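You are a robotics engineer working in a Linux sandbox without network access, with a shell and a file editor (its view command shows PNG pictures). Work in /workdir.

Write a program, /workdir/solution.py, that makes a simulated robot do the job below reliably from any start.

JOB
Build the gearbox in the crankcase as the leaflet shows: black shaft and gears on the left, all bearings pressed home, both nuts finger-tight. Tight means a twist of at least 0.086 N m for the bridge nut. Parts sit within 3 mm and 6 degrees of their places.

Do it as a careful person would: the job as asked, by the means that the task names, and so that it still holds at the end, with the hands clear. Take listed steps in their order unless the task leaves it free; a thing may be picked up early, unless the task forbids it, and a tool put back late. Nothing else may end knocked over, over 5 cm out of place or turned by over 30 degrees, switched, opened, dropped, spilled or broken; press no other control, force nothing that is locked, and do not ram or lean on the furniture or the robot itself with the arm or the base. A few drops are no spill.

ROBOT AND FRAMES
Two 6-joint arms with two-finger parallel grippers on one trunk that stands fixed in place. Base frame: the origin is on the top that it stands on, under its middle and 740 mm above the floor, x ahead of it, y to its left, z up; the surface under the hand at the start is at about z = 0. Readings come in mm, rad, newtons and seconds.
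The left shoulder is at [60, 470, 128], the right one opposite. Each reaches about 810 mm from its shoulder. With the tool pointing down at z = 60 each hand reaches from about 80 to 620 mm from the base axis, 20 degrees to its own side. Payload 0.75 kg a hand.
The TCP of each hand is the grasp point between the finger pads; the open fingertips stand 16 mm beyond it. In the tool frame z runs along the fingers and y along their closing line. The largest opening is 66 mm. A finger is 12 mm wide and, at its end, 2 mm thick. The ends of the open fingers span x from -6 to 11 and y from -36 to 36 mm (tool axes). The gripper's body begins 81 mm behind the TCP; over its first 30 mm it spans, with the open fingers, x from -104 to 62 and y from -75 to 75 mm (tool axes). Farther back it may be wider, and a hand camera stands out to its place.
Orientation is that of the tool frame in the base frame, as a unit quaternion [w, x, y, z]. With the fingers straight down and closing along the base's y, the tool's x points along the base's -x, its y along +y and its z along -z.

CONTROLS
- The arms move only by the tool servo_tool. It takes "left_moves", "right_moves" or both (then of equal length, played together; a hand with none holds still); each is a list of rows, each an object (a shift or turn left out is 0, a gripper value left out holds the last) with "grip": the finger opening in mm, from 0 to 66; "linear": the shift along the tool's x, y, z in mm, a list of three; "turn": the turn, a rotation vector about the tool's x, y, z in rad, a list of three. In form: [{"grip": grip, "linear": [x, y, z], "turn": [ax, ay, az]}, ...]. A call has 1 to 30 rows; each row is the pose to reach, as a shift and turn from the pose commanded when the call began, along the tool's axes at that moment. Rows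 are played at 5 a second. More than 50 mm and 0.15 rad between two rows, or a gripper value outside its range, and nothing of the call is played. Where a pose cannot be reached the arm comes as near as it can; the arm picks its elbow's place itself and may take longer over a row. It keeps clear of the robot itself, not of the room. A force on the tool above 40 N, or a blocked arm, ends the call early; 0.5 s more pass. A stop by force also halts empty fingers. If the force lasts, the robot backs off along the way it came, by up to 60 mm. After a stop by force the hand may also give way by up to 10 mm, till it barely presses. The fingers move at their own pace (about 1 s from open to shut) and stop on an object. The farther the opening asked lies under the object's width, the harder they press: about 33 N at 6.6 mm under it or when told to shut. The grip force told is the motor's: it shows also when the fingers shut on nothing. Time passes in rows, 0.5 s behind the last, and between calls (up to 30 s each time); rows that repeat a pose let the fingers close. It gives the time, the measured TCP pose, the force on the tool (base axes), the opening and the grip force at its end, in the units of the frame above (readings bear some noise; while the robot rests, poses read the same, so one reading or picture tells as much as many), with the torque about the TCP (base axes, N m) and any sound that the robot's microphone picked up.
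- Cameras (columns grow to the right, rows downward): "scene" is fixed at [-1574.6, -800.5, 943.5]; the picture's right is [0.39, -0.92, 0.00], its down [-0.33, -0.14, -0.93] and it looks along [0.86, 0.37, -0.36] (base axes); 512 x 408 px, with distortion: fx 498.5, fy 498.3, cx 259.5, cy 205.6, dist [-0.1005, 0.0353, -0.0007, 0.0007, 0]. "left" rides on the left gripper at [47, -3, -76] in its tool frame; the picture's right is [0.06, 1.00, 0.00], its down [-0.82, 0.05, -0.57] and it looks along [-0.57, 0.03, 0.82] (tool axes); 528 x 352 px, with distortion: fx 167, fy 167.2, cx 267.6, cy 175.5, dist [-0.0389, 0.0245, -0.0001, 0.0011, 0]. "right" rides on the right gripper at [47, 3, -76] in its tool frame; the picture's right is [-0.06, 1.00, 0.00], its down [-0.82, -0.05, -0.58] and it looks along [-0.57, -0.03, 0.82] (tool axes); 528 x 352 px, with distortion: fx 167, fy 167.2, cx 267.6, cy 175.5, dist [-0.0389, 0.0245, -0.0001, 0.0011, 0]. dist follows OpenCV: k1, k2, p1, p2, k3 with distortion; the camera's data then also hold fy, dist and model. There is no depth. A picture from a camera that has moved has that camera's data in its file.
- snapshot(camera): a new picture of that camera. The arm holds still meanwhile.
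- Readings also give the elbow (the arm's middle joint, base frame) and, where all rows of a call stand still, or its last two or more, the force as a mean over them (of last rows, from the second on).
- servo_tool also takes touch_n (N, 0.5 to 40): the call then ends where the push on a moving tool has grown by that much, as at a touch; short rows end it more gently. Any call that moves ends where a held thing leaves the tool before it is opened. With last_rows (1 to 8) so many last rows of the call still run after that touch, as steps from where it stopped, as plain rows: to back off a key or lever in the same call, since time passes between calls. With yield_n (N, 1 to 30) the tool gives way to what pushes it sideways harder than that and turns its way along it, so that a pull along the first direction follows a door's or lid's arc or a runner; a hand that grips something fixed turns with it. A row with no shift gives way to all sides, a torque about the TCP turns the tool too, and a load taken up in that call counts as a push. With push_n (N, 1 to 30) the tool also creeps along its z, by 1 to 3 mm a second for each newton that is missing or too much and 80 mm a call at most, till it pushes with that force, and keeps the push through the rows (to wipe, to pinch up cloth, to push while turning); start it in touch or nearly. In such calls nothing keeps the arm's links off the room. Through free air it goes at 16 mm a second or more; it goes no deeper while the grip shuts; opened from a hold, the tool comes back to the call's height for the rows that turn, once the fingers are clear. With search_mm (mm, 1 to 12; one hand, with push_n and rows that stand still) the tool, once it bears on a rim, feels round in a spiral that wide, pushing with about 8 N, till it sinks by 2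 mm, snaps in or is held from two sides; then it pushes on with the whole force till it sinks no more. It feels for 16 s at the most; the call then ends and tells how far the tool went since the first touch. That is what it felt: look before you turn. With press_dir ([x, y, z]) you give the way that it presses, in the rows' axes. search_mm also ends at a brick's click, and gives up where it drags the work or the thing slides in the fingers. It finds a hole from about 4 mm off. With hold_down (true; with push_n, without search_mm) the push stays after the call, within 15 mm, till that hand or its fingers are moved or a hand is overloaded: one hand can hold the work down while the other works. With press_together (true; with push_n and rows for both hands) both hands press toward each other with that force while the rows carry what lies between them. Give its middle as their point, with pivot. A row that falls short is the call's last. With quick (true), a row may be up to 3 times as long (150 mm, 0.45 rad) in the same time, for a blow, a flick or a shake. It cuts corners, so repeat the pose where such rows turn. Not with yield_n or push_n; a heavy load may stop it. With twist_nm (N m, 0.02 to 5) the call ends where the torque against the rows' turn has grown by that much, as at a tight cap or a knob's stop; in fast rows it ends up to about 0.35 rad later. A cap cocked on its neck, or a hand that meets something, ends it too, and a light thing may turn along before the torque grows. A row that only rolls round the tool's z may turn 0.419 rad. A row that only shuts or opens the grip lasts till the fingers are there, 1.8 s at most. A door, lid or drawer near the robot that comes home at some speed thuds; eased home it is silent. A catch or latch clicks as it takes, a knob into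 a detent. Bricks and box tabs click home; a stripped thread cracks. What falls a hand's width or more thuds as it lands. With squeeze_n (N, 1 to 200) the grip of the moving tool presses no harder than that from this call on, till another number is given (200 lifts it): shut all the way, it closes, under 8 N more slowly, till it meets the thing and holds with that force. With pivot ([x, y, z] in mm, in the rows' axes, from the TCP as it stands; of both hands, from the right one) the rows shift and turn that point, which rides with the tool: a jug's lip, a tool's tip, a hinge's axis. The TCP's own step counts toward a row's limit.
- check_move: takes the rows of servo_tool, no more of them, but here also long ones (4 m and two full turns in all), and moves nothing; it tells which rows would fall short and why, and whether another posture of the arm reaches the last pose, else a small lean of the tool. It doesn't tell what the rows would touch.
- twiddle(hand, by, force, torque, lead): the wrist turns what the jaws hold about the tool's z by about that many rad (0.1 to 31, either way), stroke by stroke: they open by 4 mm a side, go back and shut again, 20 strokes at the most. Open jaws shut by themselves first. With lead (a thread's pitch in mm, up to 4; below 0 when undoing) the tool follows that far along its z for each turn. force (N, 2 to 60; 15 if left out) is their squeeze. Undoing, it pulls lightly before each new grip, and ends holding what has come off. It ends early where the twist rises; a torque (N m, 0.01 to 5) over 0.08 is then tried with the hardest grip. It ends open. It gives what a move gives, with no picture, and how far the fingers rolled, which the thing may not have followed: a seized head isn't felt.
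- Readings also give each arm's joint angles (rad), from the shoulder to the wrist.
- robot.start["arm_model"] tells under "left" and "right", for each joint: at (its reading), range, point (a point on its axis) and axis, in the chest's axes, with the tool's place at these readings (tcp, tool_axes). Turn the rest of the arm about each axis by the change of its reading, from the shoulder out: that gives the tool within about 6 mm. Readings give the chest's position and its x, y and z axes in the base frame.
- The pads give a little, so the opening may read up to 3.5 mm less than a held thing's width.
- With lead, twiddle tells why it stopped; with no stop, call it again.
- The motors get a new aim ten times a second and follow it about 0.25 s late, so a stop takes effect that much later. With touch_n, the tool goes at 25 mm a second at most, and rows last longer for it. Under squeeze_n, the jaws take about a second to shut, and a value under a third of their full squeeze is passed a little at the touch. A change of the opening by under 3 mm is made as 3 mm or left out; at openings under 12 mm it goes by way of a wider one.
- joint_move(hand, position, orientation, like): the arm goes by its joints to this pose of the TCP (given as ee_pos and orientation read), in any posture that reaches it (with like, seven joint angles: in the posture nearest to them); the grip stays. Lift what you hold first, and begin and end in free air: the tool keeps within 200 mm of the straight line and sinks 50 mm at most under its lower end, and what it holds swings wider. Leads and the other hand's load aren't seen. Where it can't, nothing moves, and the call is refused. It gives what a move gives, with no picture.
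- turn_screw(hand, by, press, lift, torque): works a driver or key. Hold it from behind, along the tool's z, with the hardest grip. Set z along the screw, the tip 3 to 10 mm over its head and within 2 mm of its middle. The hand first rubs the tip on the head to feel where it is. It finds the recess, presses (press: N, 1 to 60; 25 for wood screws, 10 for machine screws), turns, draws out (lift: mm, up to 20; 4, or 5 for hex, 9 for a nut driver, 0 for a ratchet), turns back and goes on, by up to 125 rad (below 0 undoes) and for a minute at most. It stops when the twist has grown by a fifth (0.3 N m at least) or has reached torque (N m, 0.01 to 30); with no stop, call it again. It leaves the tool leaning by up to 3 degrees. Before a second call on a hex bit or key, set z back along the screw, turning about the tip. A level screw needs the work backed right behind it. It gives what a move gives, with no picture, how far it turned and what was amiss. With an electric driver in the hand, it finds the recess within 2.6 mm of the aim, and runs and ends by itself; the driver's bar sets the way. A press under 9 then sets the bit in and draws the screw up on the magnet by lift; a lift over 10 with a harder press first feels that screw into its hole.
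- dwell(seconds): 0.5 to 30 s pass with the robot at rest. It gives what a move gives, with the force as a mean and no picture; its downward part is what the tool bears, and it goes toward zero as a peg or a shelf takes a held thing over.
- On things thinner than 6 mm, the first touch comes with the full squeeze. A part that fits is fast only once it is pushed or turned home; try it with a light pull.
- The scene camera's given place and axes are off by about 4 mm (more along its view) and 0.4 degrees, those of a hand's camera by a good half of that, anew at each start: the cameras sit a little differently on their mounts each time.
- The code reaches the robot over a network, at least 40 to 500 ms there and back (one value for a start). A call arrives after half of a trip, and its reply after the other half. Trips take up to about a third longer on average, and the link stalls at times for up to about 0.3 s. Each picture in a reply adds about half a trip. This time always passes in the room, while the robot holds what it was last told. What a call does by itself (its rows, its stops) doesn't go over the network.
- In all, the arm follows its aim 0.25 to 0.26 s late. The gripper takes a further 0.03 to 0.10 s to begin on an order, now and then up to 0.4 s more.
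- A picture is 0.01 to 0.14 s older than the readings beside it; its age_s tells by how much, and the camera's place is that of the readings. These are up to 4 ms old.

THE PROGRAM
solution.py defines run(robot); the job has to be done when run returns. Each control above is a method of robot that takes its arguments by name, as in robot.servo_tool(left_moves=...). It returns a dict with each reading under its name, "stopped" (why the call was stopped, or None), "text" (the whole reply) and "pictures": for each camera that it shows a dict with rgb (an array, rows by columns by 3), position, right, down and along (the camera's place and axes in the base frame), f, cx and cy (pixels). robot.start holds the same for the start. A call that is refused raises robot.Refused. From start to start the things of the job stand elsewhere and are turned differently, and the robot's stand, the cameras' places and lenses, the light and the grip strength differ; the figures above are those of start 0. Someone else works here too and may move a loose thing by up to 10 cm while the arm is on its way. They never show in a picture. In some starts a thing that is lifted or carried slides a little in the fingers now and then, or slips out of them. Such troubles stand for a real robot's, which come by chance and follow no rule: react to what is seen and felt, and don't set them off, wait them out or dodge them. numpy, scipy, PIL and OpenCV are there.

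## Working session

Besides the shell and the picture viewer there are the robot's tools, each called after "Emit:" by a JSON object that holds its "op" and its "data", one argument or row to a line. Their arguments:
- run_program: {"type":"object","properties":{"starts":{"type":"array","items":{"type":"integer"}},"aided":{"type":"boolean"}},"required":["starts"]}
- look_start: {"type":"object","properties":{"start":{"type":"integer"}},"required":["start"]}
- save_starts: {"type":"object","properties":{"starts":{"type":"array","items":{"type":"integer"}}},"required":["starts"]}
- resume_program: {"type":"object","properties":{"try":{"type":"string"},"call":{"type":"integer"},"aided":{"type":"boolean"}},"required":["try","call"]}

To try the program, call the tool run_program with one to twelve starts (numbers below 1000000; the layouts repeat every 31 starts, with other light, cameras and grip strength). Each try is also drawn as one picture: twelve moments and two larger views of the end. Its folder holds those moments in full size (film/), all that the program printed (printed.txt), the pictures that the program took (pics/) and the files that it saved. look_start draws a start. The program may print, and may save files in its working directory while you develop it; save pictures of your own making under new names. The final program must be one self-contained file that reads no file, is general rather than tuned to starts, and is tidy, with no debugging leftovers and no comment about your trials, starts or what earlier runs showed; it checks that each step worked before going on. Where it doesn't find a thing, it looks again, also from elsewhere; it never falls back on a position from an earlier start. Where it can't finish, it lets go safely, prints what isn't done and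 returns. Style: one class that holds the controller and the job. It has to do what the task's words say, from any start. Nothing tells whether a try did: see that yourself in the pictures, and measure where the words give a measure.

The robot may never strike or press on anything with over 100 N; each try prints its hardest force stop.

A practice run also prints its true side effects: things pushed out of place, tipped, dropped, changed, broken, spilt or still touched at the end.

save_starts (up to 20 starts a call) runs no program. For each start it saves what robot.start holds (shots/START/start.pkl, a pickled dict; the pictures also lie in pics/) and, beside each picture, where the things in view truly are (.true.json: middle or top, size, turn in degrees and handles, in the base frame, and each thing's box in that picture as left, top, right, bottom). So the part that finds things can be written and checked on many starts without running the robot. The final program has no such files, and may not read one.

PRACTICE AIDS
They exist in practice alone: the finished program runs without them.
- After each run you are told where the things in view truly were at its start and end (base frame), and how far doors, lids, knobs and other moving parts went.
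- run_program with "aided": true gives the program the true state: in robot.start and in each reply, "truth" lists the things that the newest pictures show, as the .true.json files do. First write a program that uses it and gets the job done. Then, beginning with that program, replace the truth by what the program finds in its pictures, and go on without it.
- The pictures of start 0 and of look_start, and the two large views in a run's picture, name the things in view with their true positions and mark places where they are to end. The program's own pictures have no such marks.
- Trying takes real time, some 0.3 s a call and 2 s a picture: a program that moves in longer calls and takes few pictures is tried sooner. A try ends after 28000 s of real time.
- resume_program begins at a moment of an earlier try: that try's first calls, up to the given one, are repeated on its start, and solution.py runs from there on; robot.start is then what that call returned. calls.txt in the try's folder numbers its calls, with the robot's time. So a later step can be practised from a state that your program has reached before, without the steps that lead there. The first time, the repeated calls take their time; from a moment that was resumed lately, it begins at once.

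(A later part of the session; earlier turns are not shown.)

```bash
cd /workdir && cat src/40* src/45* src/50*
```

```text
class Gearbox:
    """The controller of the two arms, and the job."""

    def __init__(self, robot):
        self.robot = robot
        self.arms = [self.new_arm(side) for side in ("left", "right")]
        self.case, self.snapped = None, False
        self.things, self.fitted, self.sightings, self.duds, self.leads = [], [], [], [], {}
        self.far_bench, self.walls = np.zeros(FAR_BENCH.shape[:2]), []
        self.note(robot.start)
        for arm in self.arms:
            arm.command = arm.angles.copy()
            arm.mount = invert(chain(arm, arm.angles)[0]) @ camera_of(robot.start["pictures"][arm.side])

    # Moving.

    def new_arm(self, side):
        model, chest = self.robot.start["arm_model"][side], np.round(self.robot.start["chest position"])
        points = np.array(model["point"])[JOINTS] + chest
        return Record(side=side, sign=1 if side == "left" else -1, axes=unit(np.array(model["axis"])[JOINTS]),
                      points=points, zero=np.array(model["at"])[JOINTS], limits=np.array(model["range"])[JOINTS],
                      tool=pose(model["tcp"] + chest, square(model["tool_axes"])), shoulder=points[1],
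                      calibration=np.zeros(len(CALIBRATION_SPREAD)), held=None, load=None, way=None, parked=False,
                      sense=np.sign(np.dot(model["axis"][6], model["tool_axes"][2])), tip=TIP * Z, ways=np.zeros(6), steps=0, fix=pose(), midline=0.0)

    def note(self, reply):
        """Takes over a reply's readings; the tool's pose gives steadier angles than the joints' own."""
        for arm in self.arms:
            w, x, y, z = reply[arm.side + "_orientation"]
            tool = pose(reply[arm.side + "_ee_pos"], Rotation.from_quat([x, y, z, w]).as_matrix())
            angles = np.array(reply[arm.side + "_joint angles"])[JOINTS]
            solved = solve_chain(arm, tool, angles)
            arm.angles = angles if solved is None else solved
            arm.width = reply[arm.side + "_gripper_width"]
            arm.force = np.array(reply[arm.side + "_wrist_force"])

    def call(self, control, **arguments):
        self.reply = getattr(self.robot, control)(**arguments)
        self.note(self.reply)
        self.snapped |= "snap" in self.reply["text"]
        return self.reply["stopped"]

    def play(self, arm, waypoints, grip=None, rest=1, stride=45.0, **options):
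        """Commands the arm through these joint angles; gives the reason if it was stopped."""
        path, arm.steps = [arm.command], 0
        for goal in waypoints:
            path += list(np.linspace(path[-1], goal, rows_between(arm, path[-1], goal, stride) + 1)[1:])
        path = path[1:] or path
        for first in range(0, len(path), 20):
            chunk = path[first:first + 20] + [path[-1]] * (rest if first + 20 >= len(path) else 0)
            origin = invert(chain(arm, arm.command)[0])
            steps = [origin @ chain(arm, angles)[0] for angles in chunk]
            rows = [{"linear": step[:3, 3].tolist(), "turn": turn_vector(step[:3, :3]).tolist()} for step in steps]
            if grip is not None:
                rows = [dict(row, grip=float(grip)) for row in rows]
            stopped = self.call("servo_tool", **{arm.side + "_moves": rows}, **options)
            arm.command = arm.angles.copy() if stopped else chunk[-1]
            if arm.load and arm.width < PARTS[arm.load.name].width - 5:
                raise Failure(f"the {self.lose(arm).name} slipped in the fingers")
            if stopped:
                return stopped
        return None

    def roll(self, arm, *angles, pace=.4, **options):
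        """Turns the hand about its own axis to one angle after the other; gives the reason if it was stopped."""
        rows = [{"turn": [0, 0, part]} for start, end in zip((0, *angles), angles)
                for part in np.linspace(start, end, 2 + int(abs(end - start) / pace))[1:].tolist()]
        stopped = self.call("servo_tool", **{arm.side + "_moves": rows + rows[-1:]}, **options)
        arm.command = arm.angles.copy() if stopped else arm.command + np.eye(6)[5] * angles[-1] * arm.sense
        return stopped

    def reach(self, arm, goal):
        angles = joint_angles(arm, goal, 15)
        if angles is None:
            raise Failure(f"the {arm.side} arm is at the end of its reach")
        return angles

    def shift(self, arm, goal, force=(0, 0, 0), via=(), **options):
        """Moves to the goal, each joint being commanded past it by its friction and by what the force takes."""
        angles, start = self.reach(arm, goal), via[-1] if len(via) else arm.angles
        tool, axes, points = chain(arm, angles)
        load = twists(axes, points, tool[:3, 3])[:3].T @ force / STIFFNESS
        ahead = angles + load - start
        lead = np.sign(ahead) * DEAD_BAND * (np.abs(ahead) > STILL)
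        return self.play(arm, [*via, start + lead, angles + load + lead], **options)

    def steer(self, arm, goal, via=(), **options):
        """A move in free air, after which the way that each joint went tells where its command lies."""
        start = via[-1] if len(via) else arm.angles
        stopped = self.shift(arm, goal, via=via, **options)
        if not stopped and np.linalg.norm(arm.force * (.5, .5, 1)) > CONTACT:
            return "blocked"
        if not stopped:
            arm.ways = np.sign(arm.angles - start) * (np.abs(arm.angles - start) > 2 * STILL)
            arm.command = arm.angles + np.where(arm.ways, arm.ways * DEAD_BAND,
                                                np.clip(arm.command - arm.angles, -DEAD_BAND, DEAD_BAND))
        return stopped

    def lower(self, arm, goal, *heights, **options):
        """Comes down to these heights over the goal, step by step, and gives how far it is off the last.

        The joints keep their ways, so that their slack stays the same and the scatter of the steps averages out.
        Waist and shoulder would lose a small turn in their friction; the other joints make up for them."""
        for height in heights:
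            stop, start, steps = shifted(goal, Z * height), arm.angles, min(arm.steps + 1, 4)
            angles, shoulder = self.reach(arm, stop), self.reach(arm, goal)[1] - start[1]
            still = np.zeros(6, bool)
            still[0] = abs(angles[0] - start[0]) < (1.5 if steps == 1 else 4) * DEAD_BAND[0]
            still[1] = shoulder > -3 * DEAD_BAND[1] and (angles[1] < start[1] if arm.ways[1] > 0 else shoulder < DEAD_BAND[1])
            tool, axes, points = chain(arm, angles + arm.calibration[5:11])
            slopes = twists(axes, points, carry(tool, arm.tip)) * np.array([1, 1, 1, 20, 20, 20])[:, None]
            angles[~still] += np.linalg.lstsq(slopes[:, ~still], slopes @ ((angles - start) * still), rcond=None)[0]
            ways = np.where(np.abs(angles - start) > REVERSAL, np.sign(angles - start), arm.ways)
            ways[1] = 1 if shoulder > -3 * DEAD_BAND[1] else -1
            arm.ways = np.where(still, arm.ways, ways)
            held = np.r_[(arm.command[0] + start[0]) / 2, arm.command[1:]]
            self.play(arm, [np.where(still, held, angles + ways * DEAD_BAND)], **{"stride": 10, **options})
            going = ((arm.angles - start) * ways > 2 * STILL) & ~still
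            slack = arm.command - arm.angles
            error = ways * going * DEAD_BAND - slack
            arm.command = np.where(going | (DEAD_BAND < DEAD_BAND[0]), arm.command + error / np.r_[1, [steps] * 5],
                                   arm.angles + np.clip(slack, -DEAD_BAND, DEAD_BAND))
            arm.steps = steps
        return carry(self.tool(arm), arm.tip) - carry(stop, arm.tip)

    # Keeping clear.

    def fixtures(self):
        """The solids of the robot and the gearbox."""
        found = [solid(pose(600 * Z), 50, 600)] + ([] if self.case is None else case_solids(self.case))
        for arm in self.arms:
            foot = arm.shoulder * (1, 1, 0)
            found += [solid(pose(foot + 75 * Z), 115, 75), solid(pose(foot + 190 * Z), 85, 190)]
        return found + [body for thing in self.fitted for body in solids_of(PARTS[thing.name], thing.frame)]

    def solids(self, skip=None, walls=True):
        """All that stands on the bench, as far as it is known."""
        found = self.fixtures() + self.walls * walls
        for thing in self.things:
            if thing is not skip and not any(thing is arm.load for arm in self.arms):
                found += solids_of(PARTS[thing.name], thing.frame)
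        return np.array(found)

    def shape(self, arm, grip=None):
        """Balls that fill the hand and its load, in the tool's frame, while the fingers move to that opening."""
        if arm.load:
            return np.r_[hand_balls(arm.width), carry_balls(arm.held, balls_of(PARTS[arm.load.name]))]
        grip = arm.width if grip is None else grip
        return np.vstack([hand_balls(width) for width in np.linspace(grip, arm.width, 1 + int((abs(grip - arm.width) + 17) / 20))])

    def raised(self, arm, angles, height):
        """The joint angles with the hand and its load over that height, drawn in if need be."""
        tool = true_tool(arm, angles)
        balls = carry_balls(tool, self.shape(arm))
        rise = max(0, height - (balls[:, 2] - balls[:, 3]).min())
        inward = unit((arm.shoulder - tool[:3, 3]) * (1, 1, 0))
        for drawn in range(0, 200, 20):
            found = joint_angles(arm, shifted(tool, Z * rise + inward * drawn))
            if found is not None:
                return found
        return angles

    def home(self, arm):
        return tool_pose(arm.shoulder * (1, 1, 0) + (270, -40 * arm.sign, 265), 0)

    def route(self, arm, angles, gap, heights):
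        """The stops of the lowest way to these joint angles that keeps its margin, which is less next to its ends."""
        def spare(via):
            stops = [arm.angles, *via, angles]
            path = np.vstack([np.linspace(a, b, 2 + rows_between(arm, a, b, 18)) for a, b in zip(stops, stops[1:])])
            gaps, places = np.array([gap(posture) for posture in path]), np.array([chain(arm, at)[0][:2, 3] for at in path])
            margins = [gaps[end] - 2 + .15 * np.linalg.norm(places - places[end], axis=1) for end in (0, -1)]
            return (gaps - np.minimum(MARGIN, np.min(margins, 0))).min()

        routes = [[]] if len(heights) > 1 else []
        for height in heights:
            up, over = self.raised(arm, arm.angles, height), self.raised(arm, angles, height)
            routes += [[up], [over], [up, over]] if len(heights) > 1 else [[up, over]]
        routes.append([up, joint_angles(arm, self.home(arm)), over])
        via = next((route for route in routes if spare(route) > 0), None)
        return [stop for stop in (max(routes, key=spare) if via is None else via) for _ in range(2)]

    def travel(self, arm, goal, grip=None, room=-np.inf):
        """Goes to a pose if it has that room, by a high way if the low one proves blocked; tells whether it did."""
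        angles, shape = joint_angles(arm, goal), self.shape(arm, grip)
        solids = np.r_[self.solids(), [solid(pose(), 3000, 100)]]

        def gap(posture):
            return clearance(arm_balls(arm, posture, shape), solids)

        if angles is None or gap(angles) < room:
            return False
        for other in self.arms:
            if other is not arm and not other.parked:
                self.park(other)
        arm.parked = False
        return any(not self.steer(arm, goal, via=self.route(arm, angles, gap, heights), rest=3, grip=grip)
                   for heights in (ROUTE_HEIGHTS, ROUTE_HEIGHTS[-1:]))

    def park(self, arm):
        arm.parked = True
        self.travel(arm, self.home(arm))
        arm.parked = True

    # Looking and calibrating.

    def look(self, arm):
        """A new picture of the arm's camera, with where that camera truly is."""
        picture = self.robot.snapshot(camera=arm.side)["pictures"][arm.side]
        angles = solve_chain(arm, camera_of(picture) @ invert(arm.mount), arm.angles)
        if angles is not None:
            arm.angles = angles
        lens = Record(focal=np.array([picture["f"], picture["fy"]]), centre=np.array([picture["cx"], picture["cy"]]),
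                      distortion=picture["dist"])
        rgb = np.asarray(picture["rgb"], np.float32)
        view = Record(arm=arm, angles=arm.angles, width=arm.width, camera=true_camera(arm, arm.angles)[0], lens=lens, rgb=rgb,
                      colours=against_bench(rgb), screens=np.array(self.fixtures()))
        view.clear = clear_of_fingers(view)
        return view

    def look_from(self, arm, position, yaw, lean=0.0, roll=0.0):
        goal = tool_pose(position, yaw, lean) @ pose(axes=turn(X * roll))
        return self.look(arm) if self.travel(arm, goal) else None

    def record(self, view, marks, rays):
        """Keeps rays to bolt holes (by number) or parts for the calibration, and fits it anew."""
        if marks:
            self.sightings.append(Record(arm=view.arm, angles=view.angles, marks=marks, rays=np.array(rays)))
            self.calibrate()
            view.camera = true_camera(view.arm, view.angles)[0]

    def calibrate(self):
        """Fits both arms' errors and the places of the crankcase and the parts to all the sightings."""
        size = len(CALIBRATION_SPREAD)
        parts = {id(mark): mark for seen in self.sightings for mark in seen.marks if isinstance(mark, Record)}
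        columns = {key: 2 * size + 3 + 2 * index for index, key in enumerate(parts)}
        spread = np.r_[CALIBRATION_SPREAD, CALIBRATION_SPREAD, np.full(3 + 2 * len(parts), 1e3)]
        for scale in (8, 2, .8, .8):
            normal, pull = np.diag(spread ** -2), np.zeros(len(spread))
            pull[:2 * size] = -np.concatenate([arm.calibration for arm in self.arms]) / spread[:2 * size] ** 2
            holes = bolt_holes(self.case)
            for seen in self.sightings:
                camera, slopes = true_camera(seen.arm, seen.angles)
                points = np.array([mark.frame[:3, 3] if id(mark) in parts else holes[mark] for mark in seen.marks])
                rays = seen.rays @ camera[:3, :3].T
                hits = camera[:3, 3] + rays * ((points[:, 2] - camera[2, 3]) / rays[:, 2])[:, None]
                doubt = np.linalg.norm(hits - camera[:3, 3], axis=1) / -rays[:, 2] / 900 + .15
                weights = robust(np.linalg.norm(points - hits, axis=1), scale * doubt / .4) / doubt
                for axis in (0, 1):
                    rows, first = np.zeros((len(points), len(spread))), 0 if seen.arm is self.arms[0] else size
                    rows[:, first:first + size] = plane_slopes(camera, hits, np.eye(3)[[axis] * len(hits)]) @ slopes
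                    for row, mark, point in zip(rows, seen.marks, points):
                        if id(mark) in parts:
                            row[columns[id(mark)] + axis] = -1
                        else:
                            row[2 * size + axis] = -1
                            row[2 * size + 2] = -np.cross(Z, point - self.case[:3, 3])[axis]
                    rows *= weights[:, None]
                    normal += rows.T @ rows
                    pull += rows.T @ ((points - hits)[:, axis] * weights)
            change = np.linalg.solve(normal, pull)
            for index, arm in enumerate(self.arms):
                arm.calibration = arm.calibration + change[index * size:(index + 1) * size]
            x, y, yaw = change[2 * size:2 * size + 3]
            self.case = nudged(self.case, np.array([x, y, 0, 0, 0, yaw]))
            for key, part in parts.items():
                part.frame = shifted(part.frame, np.r_[change[columns[key]:columns[key] + 2], 0])

    def sight_case(self, view):
        """Records the bolt holes that show in the view; gives their number."""
        if self.case is not None and sum(seen.arm is view.arm for seen in self.sightings) >= 3:
            rays = track_bolt_holes(view, self.case, 8)
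        else:
            centre = np.r_[CASE_AHEAD, view.camera[1, 3], 0] if self.case is None else self.case[:3, 3]
            match = match_bolt_holes(view, centre, 230)
            if match is None:
                return 0
            rays = match[1]
            if self.case is None:
                self.case = match[0]
        self.record(view, list(rays), list(rays.values()))
        return len(rays)

    def sight_rings(self, view):
        """Lists the ringed parts that show in the view, and records them."""
        found = self.list_rings(view, RINGED)
        self.record(view, [thing for thing, _ in found], [rays_to(view, frame[:3, 3]) for _, frame in found])

    def find_case(self, arm):
        """Scans along the bench till the crankcase's holes show."""
        first = [] if self.case is None else [self.case[1, 3]] * 2
        for index, side in enumerate(first + [arm.sign * side for side in (60, -60, 180, 0, 120, -120, 260, -180)]):
            for swing in (-.6, .9):
                view = self.look_at(np.array([CASE_AHEAD, side, RIM_Z]), arm.sign * swing * (1 + index % 2), [arm], 150)
                if view and self.sight_case(view):
                    return True
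        return False

    def survey(self, arm):
        """Views of the crankcase and of the arm's half of the bench, with the wrist turned all ways."""
        if not self.find_case(arm):
            raise Failure("the crankcase was not found", ATTEMPTS // 2)
        views = []
        for ahead, side, swing, lean, roll in CASE_STANDS + BENCH_STANDS:
            if (ahead, side, swing, lean, roll) in CASE_STANDS:
                point = carry(self.case, (ahead, arm.sign * side, RIM_Z))
                view = self.look_at(point, arm.sign * swing, [arm], 135, lean, arm.sign * roll)
            else:
                view = self.look_from(arm, (ahead, arm.sign * side, 170), arm.sign * swing, lean, arm.sign * roll)
            if view:
                self.sight_case(view)
                self.sight_rings(view)
                views.append(view)
        return views
```

```bash
cd /workdir && cat src/52* src/55*
```

```text
    # Finding the parts.

    def sight_bench(self, view):
        """Puts up walls where the far side of the bench is hidden, as by the leaflet."""
        seen = in_sight(view, FAR_BENCH) & (np.linalg.norm(FAR_BENCH - view.camera[:3, 3], axis=2) < 500)
        self.far_bench += seen * (sample(view, tinted(view.colours, BENCH_TINT), FAR_BENCH) - .4)
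        hidden = ndimage.binary_opening(self.far_bench <= 0, np.ones((4, 17)))
        fronts, self.walls = np.where(hidden.any(0), hidden.argmax(0), -9), []
        for run in np.split(np.arange(len(fronts)), np.flatnonzero(np.abs(np.diff(fronts)) > 3) + 1):
            if len(run) > 8 and fronts[run[0]] >= 0:
                x, y, _ = FAR_BENCH[fronts[run], run].T
                foot = pose((x.mean(), y.mean(), 0), turn(-Z * np.polyfit(y, x, 1)[0]) @ turn(Y * LEAFLET_LEAN))
                self.walls.append(solid(foot @ pose((22, 0, 310)), 5, 310, 55, np.ptp(y) + 5))

    def doubts(self, name, frame):
        """How often a part was thought to be in this place and was not."""
        return sum(dud == name and np.linalg.norm(middle(PARTS[name], frame) - place) < 10 for dud, place in self.duds)

    def vacant(self, name, frame):
        """Whether a part could be in this place, which nothing else takes up."""
        return gaps_to(middle(PARTS[name], frame), self.solids(walls=False)) > 0 and not self.doubts(name, frame)

    def list_rings(self, view, names):
        """Enters those of these ringed parts that show in the view into the list; gives each with its pose as seen."""
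        found = []
        for name, _, guess in rings_in(view, names, view.camera[:3, 3] * (1, 1, 0), min(300, 1.2 * view.camera[2, 3])):
            frame = measure(view, PARTS[name], [guess], FLAT)
            if frame is not None:
                alike = [thing for thing in self.loose(name) if np.linalg.norm(thing.frame[:3, 3] - frame[:3, 3]) < 25]
                if not alike and self.vacant(name, frame):
                    alike = [thing_of(name, frame)]
                    self.things += alike
                found += [(thing, frame) for thing in alike[:1]]
        return found

    def guesses(self, views, name, points):
        """Lists of (score, frame) for a part, the likelier ways for it to stand first, each with its spread."""
        kind = PARTS[name]
        if "shaft" in name:
            yield FLAT, [(.6, resting(kind, carry(board.frame, (x, 0, 0)) * (1, 1, 0) + BOARD_FOOT * Z))
                         for board in self.loose("board") for x in (-BOARD_HOLE, BOARD_HOLE)]
        yield FLAT, shapes_in(views, kind, 0, points)
        if "shaft" in name:
            yield ASKEW, [shape for raised in (0, .25) for shape in shapes_in(views, kind, side_tilt(kind) - raised, points)]

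    def list_shapes(self, views, name, points):
        """Enters the missing parts of that name into the list, if their silhouettes show on a grid of the bench.

        Gives the places where they show less clearly."""
        kind, fits = PARTS[name], []
        for spread, shapes in self.guesses(views, name, points):
            for score, frame in islice((shape for shape in distinct(kind, shapes) if self.vacant(name, shape[1])), 10):
                frame, share = agreement(views, kind, frame, spread)
                fits.append((share + score / 2, frame))
                DEBUG.append((name, score, share, frame))
            fits.sort(key=lambda fit: -fit[0])
            for score, frame in fits:
                if score > kind.sure and self.missing(name) and self.vacant(name, frame):
                    self.things.append(thing_of(name, frame))
            if not self.missing(name):
                break
        return [middle(kind, frame) * (1, 1, 0) for _, frame in distinct(kind, fits) if self.vacant(name, frame)]

    def loose(self, name):
        return [thing for thing in self.things if thing.name == name]

    def missing(self, name):
        return PARTS[name].count > sum(thing.name == name for thing in self.things + self.fitted)

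    def forget(self, thing, dud=False):
        """Takes a thing off the list; the search for it will begin at its last place."""
        place = middle(PARTS[thing.name], thing.frame)
        self.things = [other for other in self.things if other is not thing]
        self.leads[thing.name] = [place * (1, 1, 0)]
        self.duds += [(thing.name, place)] * dud

    def look_at(self, point, swing=0.0, arms=None, height=155, lean=0.0, roll=0.0):
        """A view from over a point, from the side that swing chooses; None where no arm gets there."""
        for arm in arms or sorted(self.arms, key=lambda arm: np.linalg.norm(point - arm.shoulder)):
            x, y, _ = point - arm.shoulder
            for more, turned in ((0, 0), (.25, 0), (0, 1), (0, -1), (.5, 0), (.75, 0), (.5, -swing)):
                goal = tool_pose(point, np.arctan2(y, x), lean + more) @ pose(axes=turn(X * roll) @ turn(-Z * (swing + turned)))
                if self.travel(arm, goal @ pose(-Z * height / np.cos(lean + more)), grip=OPEN, room=10):
                    return self.look(arm)
        return None

    def look_round(self, point, heights):
        """Slantwise views of a point from all sides, from the first of the heights that has room.

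        The crankshaft's hole is left out of them, since it looks like a black part."""
        views, arms = [], sorted(self.arms, key=lambda arm: np.linalg.norm(point - arm.shoulder))
        for yaw in np.arange(-2.5, 2.6, 1.25):
            for height, arm, lean in product(heights, arms, (.4, .2, 0, -.25)):
                if self.travel(arm, tool_pose(point, yaw, lean) @ pose(-Z * height), grip=OPEN, room=12):
                    views.append(self.sight_site(arm))
                    views[-1].clear &= clear_of(views[-1], [carry(self.case, circle(16) * CRANK_HOLE + CRANK)])
                    break
        return views

    def strays(self, name, point, half, heights, guesses=()):
        """The likeliest poses of a part within half of a point, however it lies there, as (score, frame)."""
        kind, views, fits = PARTS[name], self.look_round(point, heights), []
        if len(views) > 1:
            found = strays_in(views, kind, point, half, self.solids(walls=False), posts_of(self.case))
            for score, frame in [*guesses, *islice(distinct(kind, found), 10)]:
                frame, share = agreement(views, kind, frame, ANYHOW)
                fits.append((share + score / 2, righted(kind, frame)))
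                DEBUG.append((name, score, share, frame))
        known = np.array([middle(PARTS[thing.name], thing.frame) for thing in self.things + self.fitted])
        return [(score, frame) for score, frame in distinct(kind, fits)
                if self.doubts(name, frame) < 3 and np.linalg.norm(known - middle(kind, frame), axis=1).min() > 6]

    def examine(self, name, guess):
        """Looks closely at where a part seems to be; gives it as it lies, or None."""
        kind = PARTS[name]
        fits = self.strays(name, middle(kind, guess), 18, np.array([70, 110, 150]) + kind.height / 2, [(.7, guess)])
        if not fits or fits[0][0] < kind.sure:
            return None
        frame = fits[0][1]
        centre, foot = middle(kind, frame), lowest(kind, frame)
        if tilt_of(frame) < .15 and foot < 3:
            return thing_of(name, resting(kind, centre * (1, 1, 0), heading(frame)))
        if np.linalg.norm((posts_of(self.case) - centre)[:, :2], axis=1).min() < 8:
            return thing_of(name, frame, rise=max(20, 140 - foot))
        return thing_of(name, frame, rise=55, slant=True) if foot > 20 else thing_of(name, frame)

    def scan(self, name, points, swings):
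        """Looks from over these points for parts on the bench. Once the work has begun, they may have toppled."""
        views = []
        for point, swing in product(points, swings):
            view = self.missing(name) and self.look_at(point, swing)
            if view:
                views.append(view)
                self.sight_bench(view)
                self.list_rings(view, list(filter(self.missing, RINGED)))
                known = len(self.things)
                if not PARTS[name].rings:
                    self.list_shapes(views[-6:], name, grid(point, 260, MAP_STEP))
                if self.fitted:
                    self.things, fresh = self.things[:known], self.things[known:]
                    self.things += [self.examine(name, thing.frame) or thing for thing in fresh]

    def hunt(self, name, points):
        """Looks round these points for parts that have fallen and lie anyhow."""
        for point in points:
            if self.missing(name):
                for score, frame in self.strays(name, point * (1, 1, 0) + RIM_Z * Z, 125, (140, 170))[:3]:
                    if score > .55 and self.missing(name):
                        thing = self.examine(name, frame)
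                        self.things += [thing] if thing else []
                        self.duds += [] if thing else [(name, middle(PARTS[name], frame))]

    def search(self, name):
        """Looks for the missing parts of that name, first where they are likely to be; tells whether all were found."""
        likely, crankcase = self.leads.get(name, []), carry(self.case, 45 * X)
        centre = likely[0] if self.fitted and likely else crankcase

        def bench(step):
            points = [point for point in grid((320, 0, 0), 680, step).reshape(-1, 3) if 70 < point[0] < 600]
            return sorted(points, key=lambda point: np.linalg.norm(point - centre))

        near = [point for point in likely if np.linalg.norm(point - crankcase) > 110] + [crankcase] * bool(likely)
        self.scan(name, likely, (.8, -.8, 2.2))
        self.hunt(name, near if self.fitted else [])
        self.scan(name, bench(170), (.8, -.8))
        self.hunt(name, ([] if self.fitted else near) + bench(225)[:2 if "shaft" in name else None])
        return not self.missing(name)

    def take_stock(self, views):
        """Lists the parts without rings that show in these views of the whole bench."""
        for view in views:
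            view.camera = true_camera(view.arm, view.angles)[0]
            self.sight_bench(view)
        bench = grid((350, 0, 0), 760, MAP_STEP)
        for name in SHAPED:
            self.leads[name] = self.list_shapes(views, name, bench[np.abs(bench[:, 0, 0] - 350) < 330])[:2]

    def explore(self):
        """Calibrates the arms and lists what lies on the bench."""
        self.take_stock([view for arm in self.arms for view in self.survey(arm)])

    # Choosing the arm and its grip.

    def best_grip(self, way, site, solids, width=None):
        """The cost and the yaw of the best way to hold a part at a site, and on its way out of there."""
        arm, kind, best = way.arm, PARTS[site.name], (np.inf, None)
        hand = hand_balls(width or opening(site))
        for yaw in np.arange(0, 2 * np.pi - .01, np.pi if kind.length or abs(site.frame[2, 2]) < .7 else np.pi / 12):
            goal, lift = grip_pose(kind, site.frame, yaw, way, site.floor)
            if (carry(goal, BODY[:, :3])[:, 2] - BODY[:, 3]).min() < 8:
                continue
            out = way_out(site, goal)
            gap = clearance(np.vstack([carry_balls(shifted(goal, out * up), hand) for up in np.arange(0, site.rise, 15)]), solids)
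            if site.slant and width is None:
                passing = [carry_balls(shifted(site.frame, out * up), balls_of(kind)) for up in np.arange(12, site.rise, 8)]
                gap = min(gap, clearance(np.vstack(passing), solids) + 3)
            cost = 20 / (gap + .5) + way.upright * np.arccos(min(1, -goal[2, 2])) ** 2 + .1 * lift ** 2 if gap > 0 else np.inf
            if cost < best[0]:
                low, high = (joint_angles(arm, shifted(goal, out * up)) for up in (0, site.rise - lift))
                if low is not None and high is not None:
                    best = min(best, (cost + strain(arm, high), yaw), key=lambda entry: entry[0])
        return best

    def fittings(self, step, leans):
        """The ways to put a part in its place, cheapest first."""
        solids, found = self.solids(), []
        for arm, lean in product(self.arms, leans):
            way = Record(arm=arm, lean=lean, depth=step.depth, upright=step.upright)
            cost, way.yaw = self.best_grip(way, step, solids)
            way.cost, way.upright = 2 * cost, 0
            if way.yaw is not None:
                found.append(way)
        if not found:
            raise Failure(f"the place of the {step.name} is out of reach")
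        return sorted(found, key=lambda way: way.cost)

    def best_pick(self, site, ways, solids):
        """Of the ways to fit a part, the one that is best with picking it up at that site: cost, yaw, way."""
        best = (np.inf, None, None)
        for way in ways:
            if way.cost < best[0]:
                cost, yaw = self.best_grip(way, site, solids)
                best = min(best, (cost + way.cost, yaw, way), key=lambda entry: entry[0])
        return best

    def free_spots(self, thing, tilt, giver, taker):
        """Poses on the bench with room for a thing at that tilt, those that suit both arms first."""
        kind, solids, found = PARTS[thing.name], self.solids(thing), []
        balls = balls_of(kind)
        for point in grid((270, 0, 0), 420, 30).reshape(-1, 3):
            reaches = [np.linalg.norm((point - arm.shoulder)[:2]) for arm in (giver, taker)]
            if 100 < point[0] < 450 and abs(point[1]) < 430 and 230 < min(reaches) and max(reaches) < 600:
                x, y, _ = point - giver.shoulder if toppled(thing) else taker.shoulder - point
                for yaw in np.arctan2(y, x) + np.array([0, .5, -.5] if kind.length or tilt else [0]):
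                    frame = resting(kind, point, yaw, tilt)
                    gap = clearance(carry_balls(frame, balls), solids)
                    if gap > 12:
                        found.append((max(max(reaches), 380) + 2500 / min(gap, 60), frame))
        return [frame for _, frame in sorted(found, key=lambda entry: entry[0])]

    def best_spot(self, thing, lift, ways):
        """Where to set down a thing that is held that way, to be fitted in one of these if any: cost, yaw, spot.

        A shaft is laid on its side where the grip allows it. A toppled part is turned a good way back and will fall the rest."""
        solids, best, tried = self.solids(thing), (np.inf, None, None), 0
        sideways = (ways or abs(lift.lean) >= SIDE_LEAN) if "shaft" in thing.name else thing.frame[2, 2] < -.6
        tilt = side_tilt(PARTS[thing.name]) if sideways else .55 * toppled(thing)
        for spot in self.free_spots(thing, tilt, lift.arm, (ways or [lift])[0].arm)[:60]:
            site = thing_of(thing.name, spot)
            cost, yaw = self.best_grip(lift, site, solids)
            if cost < best[0] - (ways[0].cost if ways else 0):
                cost += self.best_pick(site, ways, solids)[0] if ways else 0
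                best = min(best, (cost, yaw, spot), key=lambda entry: entry[0])
            tried += best[0] < np.inf
            if tried > 10:
                break
        return best

    def lifts(self, site, depth, width=None):
        """The ways to get at a site with either arm and at any lean, cheapest first, as (cost, yaw, way)."""
        ways = [Record(arm=arm, lean=lean, depth=depth, upright=3) for arm, lean in product(self.arms, LEANS)]
        picks = [(*self.best_grip(way, site, self.solids(site), width), way) for way in ways]
        return sorted((pick for pick in picks if pick[0] < np.inf), key=lambda pick: pick[0])

    def relay(self, thing, ways):
        """Brings a thing to a free spot from which it can be fitted in one of these ways, or at least to some spot."""
        for onward, (_, yaw, lift) in product((ways, []), self.lifts(thing, PARTS[thing.name].depth)):
            _, down, spot = self.best_spot(thing, lift, onward)
            if spot is not None:
                self.take(thing, lift, yaw)
                self.put_down(lift.arm, spot, down)
                return
        self.drag(thing)
        raise Failure(f"the fingers could not get round the {thing.name}")

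    def fetch(self, step):
        """Takes the step's part into the hand that is to fit it; gives the way to fit it."""
        if not self.search(step.name) and not self.loose(step.name):
            self.duds = []
            raise Failure(f"the {step.name} was not found", ATTEMPTS // 2)
        ways = self.fittings(step, step.leans)
        picks = [(*self.best_pick(thing, ways, self.solids(thing)), thing) for thing in self.loose(step.name)]
        cost, yaw, way, thing = min(picks, key=lambda pick: (lowest(PARTS[step.name], pick[3].frame) < 20, pick[0]))
        if toppled(thing):
            self.relay(thing, [])
            raise Failure(f"the {step.name} had to be turned over")
        if cost > ways[0].cost + step.relay:
            self.relay(thing, ways)
            cost, yaw, way = self.best_pick(thing, ways, self.solids(thing))
        if way is None:
            raise Failure(f"the {step.name} lies awkwardly")
        self.take(thing, way, yaw)
        return way
```

```bash
cd /workdir && cat src/60* src/65* src/70*
```

```text
    # Picking up and carrying.

    def tool(self, arm):
        return true_tool(arm, arm.angles)

    def withdraw(self, arm, rise, way=Z, **options):
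        self.steer(arm, shifted(self.tool(arm), way * rise), stride=12, **options)

    def take(self, thing, way, yaw):
        """Picks up a thing that is about where the list has it."""
        arm, kind = way.arm, PARTS[thing.name]
        depth, goal = kind.radius if lies(thing.frame) else way.depth, grip_pose(kind, thing.frame, yaw, way)[0]
        out, rise = way_out(thing, goal), max(thing.rise, depth + 15)
        if not self.travel(arm, shifted(goal, out * rise), grip=opening(thing)):
            raise Failure(f"the way to the {thing.name} is blocked")
        frame = measure(self.look(arm), kind, [thing.frame], FLAT)
        if frame is not None:
            thing.frame, goal = frame, grip_pose(kind, frame, yaw, way, thing.floor)[0]
        elif not (thing.slant or toppled(thing)):
            self.forget(thing, dud=True)
            raise Failure(f"the {thing.name} is not where it was")
        for height in (*np.arange(depth + 8, thing.rise - 15, 15)[:0:-1], depth + 8, *np.linspace(depth + 2, 0, 2 + int(depth / 15))):
            lag = self.lower(arm, shifted(goal, (out - Z) * height), height)
        if abs(lag[2]) > .8:
            self.lower(arm, goal, 0)
        self.play(arm, [], grip=0, rest=3, squeeze_n=200)
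        if -4.5 < arm.width - kind.width < 1.5 + 3 * toppled(thing):
            arm.load, arm.way, arm.held = thing, way, invert(self.tool(arm)) @ thing.frame
            arm.held[1, 3] = arm.midline
            self.withdraw(arm, thing.rise, out, **{"touch_n": 20} if thing.slant else {})
            if self.tool(arm)[2, 3] > goal[2, 3] + thing.rise - 15:
                thing.floor, thing.rise, thing.slant = None, HOVER, False
                return
            self.steer(arm, goal, stride=12)
            self.unload(arm)
        self.play(arm, [], grip=opening(thing), rest=2)
        self.withdraw(arm, rise, out)
        self.forget(thing, dud=True)
        raise Failure(f"the {thing.name} could not be picked up")

    def drag(self, thing):
        """Draws a thing towards the open, with the shut fingertips pressed on it."""
        kind, solids = PARTS[thing.name], self.solids(thing)
        centre, foot = middle(kind, thing.frame), lowest(kind, thing.frame)
        around = solids[solids[:, 14] - solids[:, 11] > foot + 3]
        shift = max(circle(16) * 25, key=lambda shift: gaps_to(centre + np.outer((.2, .5, 1), shift), around).sum())
        site = thing_of(thing.name, pose(centre + Z * (centre[2] - foot)), rise=55, slant=True)
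        self.forget(thing, dud=True)
        for _, yaw, way in self.lifts(site, 0, SHUT)[:1]:
            arm, goal = way.arm, grip_pose(kind, site.frame, yaw, way)[0]
            out = way_out(site, goal)
            if self.travel(arm, shifted(goal, out * site.rise), grip=SHUT):
                arm.fix = pose()
                self.lower(arm, shifted(goal, (out - Z) * 30), 30)
                self.lower(arm, shifted(goal, (out - Z) * 8), 8)
                self.sink(arm, goal, (2, -2, -5, -8))
                self.shift(arm, shifted(self.tool(arm), shift), force=-4 * Z, stride=5, touch_n=15)
                self.withdraw(arm, site.rise, out)

    def carrying(self, arm, frame, yaw):
        """The tool's pose, about at this yaw to the frame, that holds its load in the frame's place."""
        axis = DOWN @ arm.held[:3, 2]
        tool = pose(axes=turn(Z * yaw) @ turn(unit(np.cross(axis, Z) + 1e-9) * np.arccos(min(1, axis[2]))) @ DOWN)
        if PARTS[arm.load.name].length:
            tool = pose(axes=turn(-Z * wrap(heading(tool @ arm.held), np.pi))) @ tool
        return frame @ shifted(tool, -(tool @ arm.held)[:3, 3])

    def measure_load(self, arm, view):
        """Notes how the load sits in the fingers, where it may have swivelled or slid; tells whether it was seen."""
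        kind, tool = PARTS[arm.load.name], view.camera @ invert(true_mount(arm))
        pads = tool @ pose((kind.pad, 0, TIP))
        frames = [shifted(pads @ pose(axes=turn(Y * swivel)) @ invert(pads) @ tool @ arm.held, -Z * slide)
                  for slide in (0, 4, 8) for swivel in (0, .25, -.25)]
        frame = measure(view, kind, frames, SHAFT_IN_HAND if "shaft" in arm.load.name else IN_HAND, pads)
        if frame is not None:
            arm.held = invert(tool) @ frame
            if kind.rings:
                arm.midline = (arm.midline + arm.held[1, 3]) / 2
        return frame is not None

    def bring(self, arm, frame, rise, yaw):
        """Carries the load to that height over the frame's place, looks at it, and gives the tool's goal."""
        if not self.travel(arm, self.carrying(arm, shifted(frame, Z * rise), yaw)):
            raise Failure(f"the way of the {arm.load.name} is blocked")
        self.measure_load(arm, self.sight_site(arm))
        return self.carrying(arm, frame, yaw)

    def unload(self, arm):
        thing = arm.load
        thing.frame, arm.load, arm.tip = self.tool(arm) @ arm.held, None, TIP * Z
        return thing

    def let_go(self, arm, spare):
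        """Opens the fingers by that much more than their load's width; gives the thing."""
        thing = self.unload(arm)
        self.play(arm, [], grip=min(OPEN, PARTS[thing.name].width + spare), rest=2)
        return thing

    def lose(self, arm):
        """After a slip: gives up the load. What the fingers have caught again is first lowered till it rests."""
        thing = self.unload(arm)
        self.forget(thing)
        if arm.width > 3:
            arm.fix, tool = pose(), self.tool(arm)
            sunk = self.sink(arm, tool, -np.arange(3, min(40, tip_height(tool, arm.width)), 3))
            self.play(arm, [], grip=opening(thing), rest=2)
            self.withdraw(arm, 30 - sunk)
        return thing

    def put_down(self, arm, frame, yaw):
        """Sets the load down on the bench."""
        goal = self.bring(arm, frame, HOVER, yaw)
        arm.fix = pose()
        self.sink(arm, goal, (6, max(-.5, 1 - tip_height(goal, arm.width))))
        thing = self.let_go(arm, 12)
        thing.frame = shifted(frame, (thing.frame - frame)[:3, 3] * (1, 1, 0))
        self.withdraw(arm, HOVER)
        if tilt_of(frame) > .1 and "shaft" not in thing.name:
            self.forget(thing)

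    def sight_site(self, arm):
        """Looks at the bolt holes from where the hand is, and notes the move that puts the arm's model right."""
        view = self.look(arm)
        rays, believed = track_bolt_holes(view, self.case, 4), view.camera
        if len(rays) >= 2:
            view.camera, _ = refine_camera(view, np.array(list(rays.values())), bolt_holes(self.case)[list(rays)],
                                           [1] * 3 + [.003] * 3)
        arm.fix = believed @ invert(view.camera)
        return view

    def sink(self, arm, goal, heights, turning=()):
        """Comes down through these heights over the goal till something is in the way; gives the height reached.

        At the heights for turning, the hand turns to and fro, so that splines find each other."""
        height = lag = 0
        for height in heights:
            for _ in range(3):
                lag = self.lower(arm, arm.fix @ goal, height)[2]
                if lag < LAG or arm.force[2] > BEARING:
                    break
            if height in turning:
                before = self.tool(arm)[2, 3]
                self.roll(arm, .6, -.6, 0, pace=.11)
                lag += self.tool(arm)[2, 3] - before
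            if lag > LAG:
                break
        return height + lag

    def push(self, arm, goal, force):
        """Presses straight down at the goal, slowly harder till something snaps, and lifts off."""
        goal = arm.fix @ goal
        self.lower(arm, goal, 6, 1.5)
        angles = self.reach(arm, goal)
        tool, axes, points = chain(arm, angles)
        load = -twists(axes, points, carry(tool, arm.tip))[2] / STIFFNESS
        start = arm.command + angles - arm.angles
        for level in np.arange(0, force - 1, 5):
            stopped = self.play(arm, [start + load * (level + more) for more in (2.5, 5)], rest=2)
            if stopped or self.snapped:
                break
        DEBUG.append(level + 5)
        self.shift(arm, shifted(goal, 10 * Z), via=[] if stopped else [start], stride=10)

    # Fitting the parts.

    def insert(self, way, step):
        """Lowers the load into its place. On a rim it tries again a little aside, on teeth a little turned.

        A load that has swivelled far in the fingers needs a new grip."""
        arm, kind, height = way.arm, PARTS[step.name], step.rise
        self.bring(arm, step.frame, step.rise, way.yaw)
        splines, first = SPLINES if step.name == "sprocket" else [], arm.held
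        for x, y in np.multiply(PROBES, step.probe):
            centred = self.carrying(arm, step.frame, way.yaw)
            goal = shifted(centred, (x * np.cross(centred[:3, 1], Z) + y * centred[:3, 1]) * (1, 1, 0))
            arm.tip = carry(arm.held, -Z * kind.height)
            release = max(step.release, (step.floor or 0) + .4 - tip_height(goal, kind.width))
            heights = np.r_[np.arange(step.entry + 12, height, 13)[::-1], step.entry + np.array([7, 2.5, -.5])]
            heights = np.r_[heights, splines if len(splines) else (step.entry - 3, step.entry - 6)]
            heights = np.r_[heights, [height for height in (42, 33, 24, 15, 11.5, 9, 5) if height < heights[-1] - 2]]
            heights = np.r_[heights[heights > release + 1.5], release]
            height = self.sink(arm, goal, heights, splines)
            if np.hypot(x, y) > 2 and release + step.slack < height < step.entry - 1.5:
                goal, height = centred, self.sink(arm, centred, np.r_[height, heights[heights < height]])
            for twist in TWISTS:
                if not release + step.slack < height < step.mesh:
                    break
                self.withdraw(arm, 3)
                turned = step.frame @ pose(axes=turn(Z * twist)) @ invert(step.frame) @ goal
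                height = self.sink(arm, turned, heights[heights < height + 2])
            if height < release + step.slack and self.sits_level(arm):
                return
            rise = max(6, step.entry + 15 - height)
            self.withdraw(arm, rise)
            self.measure_load(arm, self.sight_site(arm))
            height += rise
            if tilt_of(invert(first) @ arm.held) > (.07 if step.floor else .25):
                break
        self.withdraw(arm, max(0, step.rise - height))
        raise Failure(f"the {step.name} does not go in")

    def sits_level(self, arm):
        """Whether the load is still level; one that has met something off its middle swivels between the fingers."""
        kind = PARTS[arm.load.name]
        if not (kind.rings or kind.length) or not self.measure_load(arm, self.sight_site(arm)):
            return True
        return tilt_of(self.tool(arm) @ arm.held) < (.035 if kind.length else .17)

    def inspect(self, arm, step):
        """The pose of the step's part against its place, if it shows on its axis there or has stuck somewhat higher."""
        level = [shifted(step.frame, Z * up) for up in np.arange(0, min(step.entry, 45) + 3, 4)]
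        frame, share = best_fit([self.sight_site(arm)], PARTS[step.name], level, ASKEW if step.floor else ON_AXIS)
        return offset_of(step, frame) if share > PARTS[step.name].proof else None

    def check(self, step):
        """The same, once two views from different sides agree on it. Shafts are looked at slantwise."""
        offsets, height = [], max(step.rise + 10, 165 - step.frame[2, 3])
        for swing in (.9, -.9, 0, 2.0, -2.0):
            view = self.look_at(step.frame[:3, 3], swing, height=height, lean=.35 * ("shaft" in step.name))
            offset = view and self.inspect(view.arm, step)
            if offset is not None:
                if any(abs(offset[2, 3] - other[2, 3]) < 3 for other in offsets):
                    return offset
                offsets.append(offset)
        return None

    def review(self, arm, step):
        """The same for a part that the hand has just left; one view will do if it shows the part home."""
        offset = None if "shaft" in step.name else self.inspect(arm, step)
        if offset is None or not (PARTS[step.name].rings or offset[2, 3] < 1.5):
            offset = self.check(step)
        if offset is None:
            raise Failure(f"the {step.name} does not show in its place")
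        return offset

    def press(self, step, offset, force):
        """Presses a part down with both fingertips; a tilted one with one of them on its high side. Gives its new offset."""
        kind, way = PARTS[step.name], self.fittings(step, [0])[0]
        arm, yaw = way.arm, way.yaw
        if tilt_of(offset) > .08 and not kind.length:
            yaw += wrap(np.arctan2(offset[1, 2], offset[0, 2]) + np.pi / 2 - yaw, np.pi)
        goal = grip_pose(kind, shifted(step.frame, Z * max(offset[2, 3], 0)), yaw, Record(depth=0, lean=0))[0]
        if self.travel(arm, shifted(goal, Z * 25), grip=SHUT if "shaft" in step.name else np.clip(kind.width - 10, 18, 26)):
            self.sight_site(arm)
            self.push(arm, goal, force)
            self.withdraw(arm, 15)
        return self.review(arm, step)

    def tighten(self, step, offset):
        """Runs a nut down its stud, stroke by stroke, till it withstands the torque twice running. Gives its new offset."""
        kind, way, stops = PARTS[step.name], self.fittings(step, [0])[0], 0
        arm, top, goal = way.arm, np.clip(offset[2, 3], 0, 8), grip_pose(kind, step.frame, way.yaw, way)[0]
        goal = goal @ pose(axes=turn(-Z * (STROKE / 2 + arm.sense * self.reach(arm, goal)[5])))
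        if not self.travel(arm, shifted(goal, Z * (top + 25)), grip=opening(step)):
            raise Failure("the way to the nut is blocked")
        self.sight_site(arm)
        self.lower(arm, arm.fix @ goal, top + 14, top + 7, top + 2)
        for _ in range(14):
            start, seated = arm.command[5], top < .1
            for _ in range(4):
                if np.linalg.norm(self.lower(arm, arm.fix @ goal, top)) < 1.3:
                    break
            self.play(arm, [], grip=0, rest=3, squeeze_n=200 if seated else 20)
            if arm.width < kind.width - 4:
                break
            stopped = self.roll(arm, 2.5, pace=.1, twist_nm=TORQUE) if seated else self.roll(arm, STROKE, twist_nm=TORQUE / 2)
            stops = stops + 1 if stopped and "torque" in stopped and seated else 0
            top = 0 if stopped else max(0, top - STROKE * PITCH / 2 / np.pi)
            self.play(arm, [], grip=opening(step), rest=2)
            if stops == 2:
                break
            self.roll(arm, (start - arm.command[5]) * arm.sense)
        self.play(arm, [], grip=opening(step), rest=2)
        self.withdraw(arm, 25)
        if stops < 2:
            raise Failure("the nut does not tighten")
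        return self.review(arm, step)

    def set_in(self, step):
        """Fetches the step's part, puts it in and lets go. Gives its offset."""
        step.begun = False
        way = self.fetch(step)
        arm, step.begun, self.snapped = way.arm, True, False
        self.insert(way, step)
        self.forget(self.let_go(arm, 4 if step.floor else 7))
        self.withdraw(arm, max(step.depth + 15, step.rise - PARTS[step.name].height))
        return self.review(arm, step)

    def trace(self, step):
        """Finds out where the step's part has got to; gives its offset if that is its place or the way into it."""
        offset = self.check(step)
        if offset is None:
            self.search(step.name)
            for thing in self.loose(step.name):
                if offset_of(step, thing.frame) is not None:
                    self.forget(thing)
                    return offset_of(step, thing.frame)
        return offset

    def fit(self, step):
        """Does one step of the leaflet, or what is left of it, and checks it."""
        offset = self.trace(step) if step.begun and self.missing(step.name) else None
        if offset is None:
            offset = self.set_in(step)
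        if offset[2, 3] > step.stuck or tilt_of(offset) > (.11 if step.floor else .3):
            self.things.append(thing_of(step.name, step.frame @ offset, step.floor, max(20, step.rise - offset[2, 3])))
            raise Failure(f"the {step.name} has stuck on its way in")
        if step.name == "nut":
            offset = self.tighten(step, offset)
        elif step.floor:
            for force in (35, 45):
                offset = offset if self.snapped else self.press(step, offset, force)
            if not self.snapped:
                raise Failure(f"the {step.name} does not snap home")
        elif offset[2, 3] > 1.5 or tilt_of(offset) > .08:
            offset = self.press(step, offset, 15)
        if offset[2, 3] > 3.5:
            raise Failure(f"the {step.name} is not in its place")
        self.fitted.append(thing_of(step.name, step.frame))

    # The job.

    def recover(self):
        """After a step that failed: sets down what a hand still holds."""
        for arm in self.arms:
            if arm.load:
                _, yaw, spot = self.best_spot(arm.load, arm.way, [])
                if spot is None:
                    self.lose(arm)
                else:
                    self.put_down(arm, spot, yaw)

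    def clear_fallen(self, step):
        """Lays a shaft that lies on its side where it is easy to take, since it may hide or pin another part."""
        for thing in self.loose(step.name):
            if lies(thing.frame):
                place = thing.frame[:3, 3] * (1, 1, 0)
                self.relay(thing, self.fittings(step, step.leans))
                view = self.look_at(place)
                if view:
                    self.list_rings(view, list(filter(self.missing, RINGED)))

    def attempt(self, action, *arguments):
        """Tries an action again and again, with empty hands; tells whether it worked."""
        used = 0
        while used < ATTEMPTS:
            try:
                self.recover()
                action(*arguments)
                return True
            except (Failure, self.robot.Refused) as failure:
                used += getattr(failure, "weight", 1)
                print(f"Trouble: {failure}.")
        return False

    def lay_out(self, steps):
        """Makes sure that every part is on the list before the first one is fitted."""
        for step in steps:
            step.frame = self.case @ step.place
        for step in steps:
            if "shaft" in step.name:
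                self.search(step.name)
                self.attempt(self.clear_fallen, step)
        for name in dict.fromkeys(step.name for step in steps):
            self.search(name)

    def retire(self):
        for arm in self.arms:
            self.park(arm)

    def run(self):
        steps = leaflet_steps()
        if self.attempt(self.explore) and self.attempt(self.lay_out, steps):
            while steps and self.attempt(self.fit, steps[0]):
                steps.pop(0)
        self.attempt(self.retire)
        print(f"Not fitted: {', '.join(step.name for step in steps)}." if steps else "The gearbox is built.")


def run(robot):
    Gearbox(robot).run()
```

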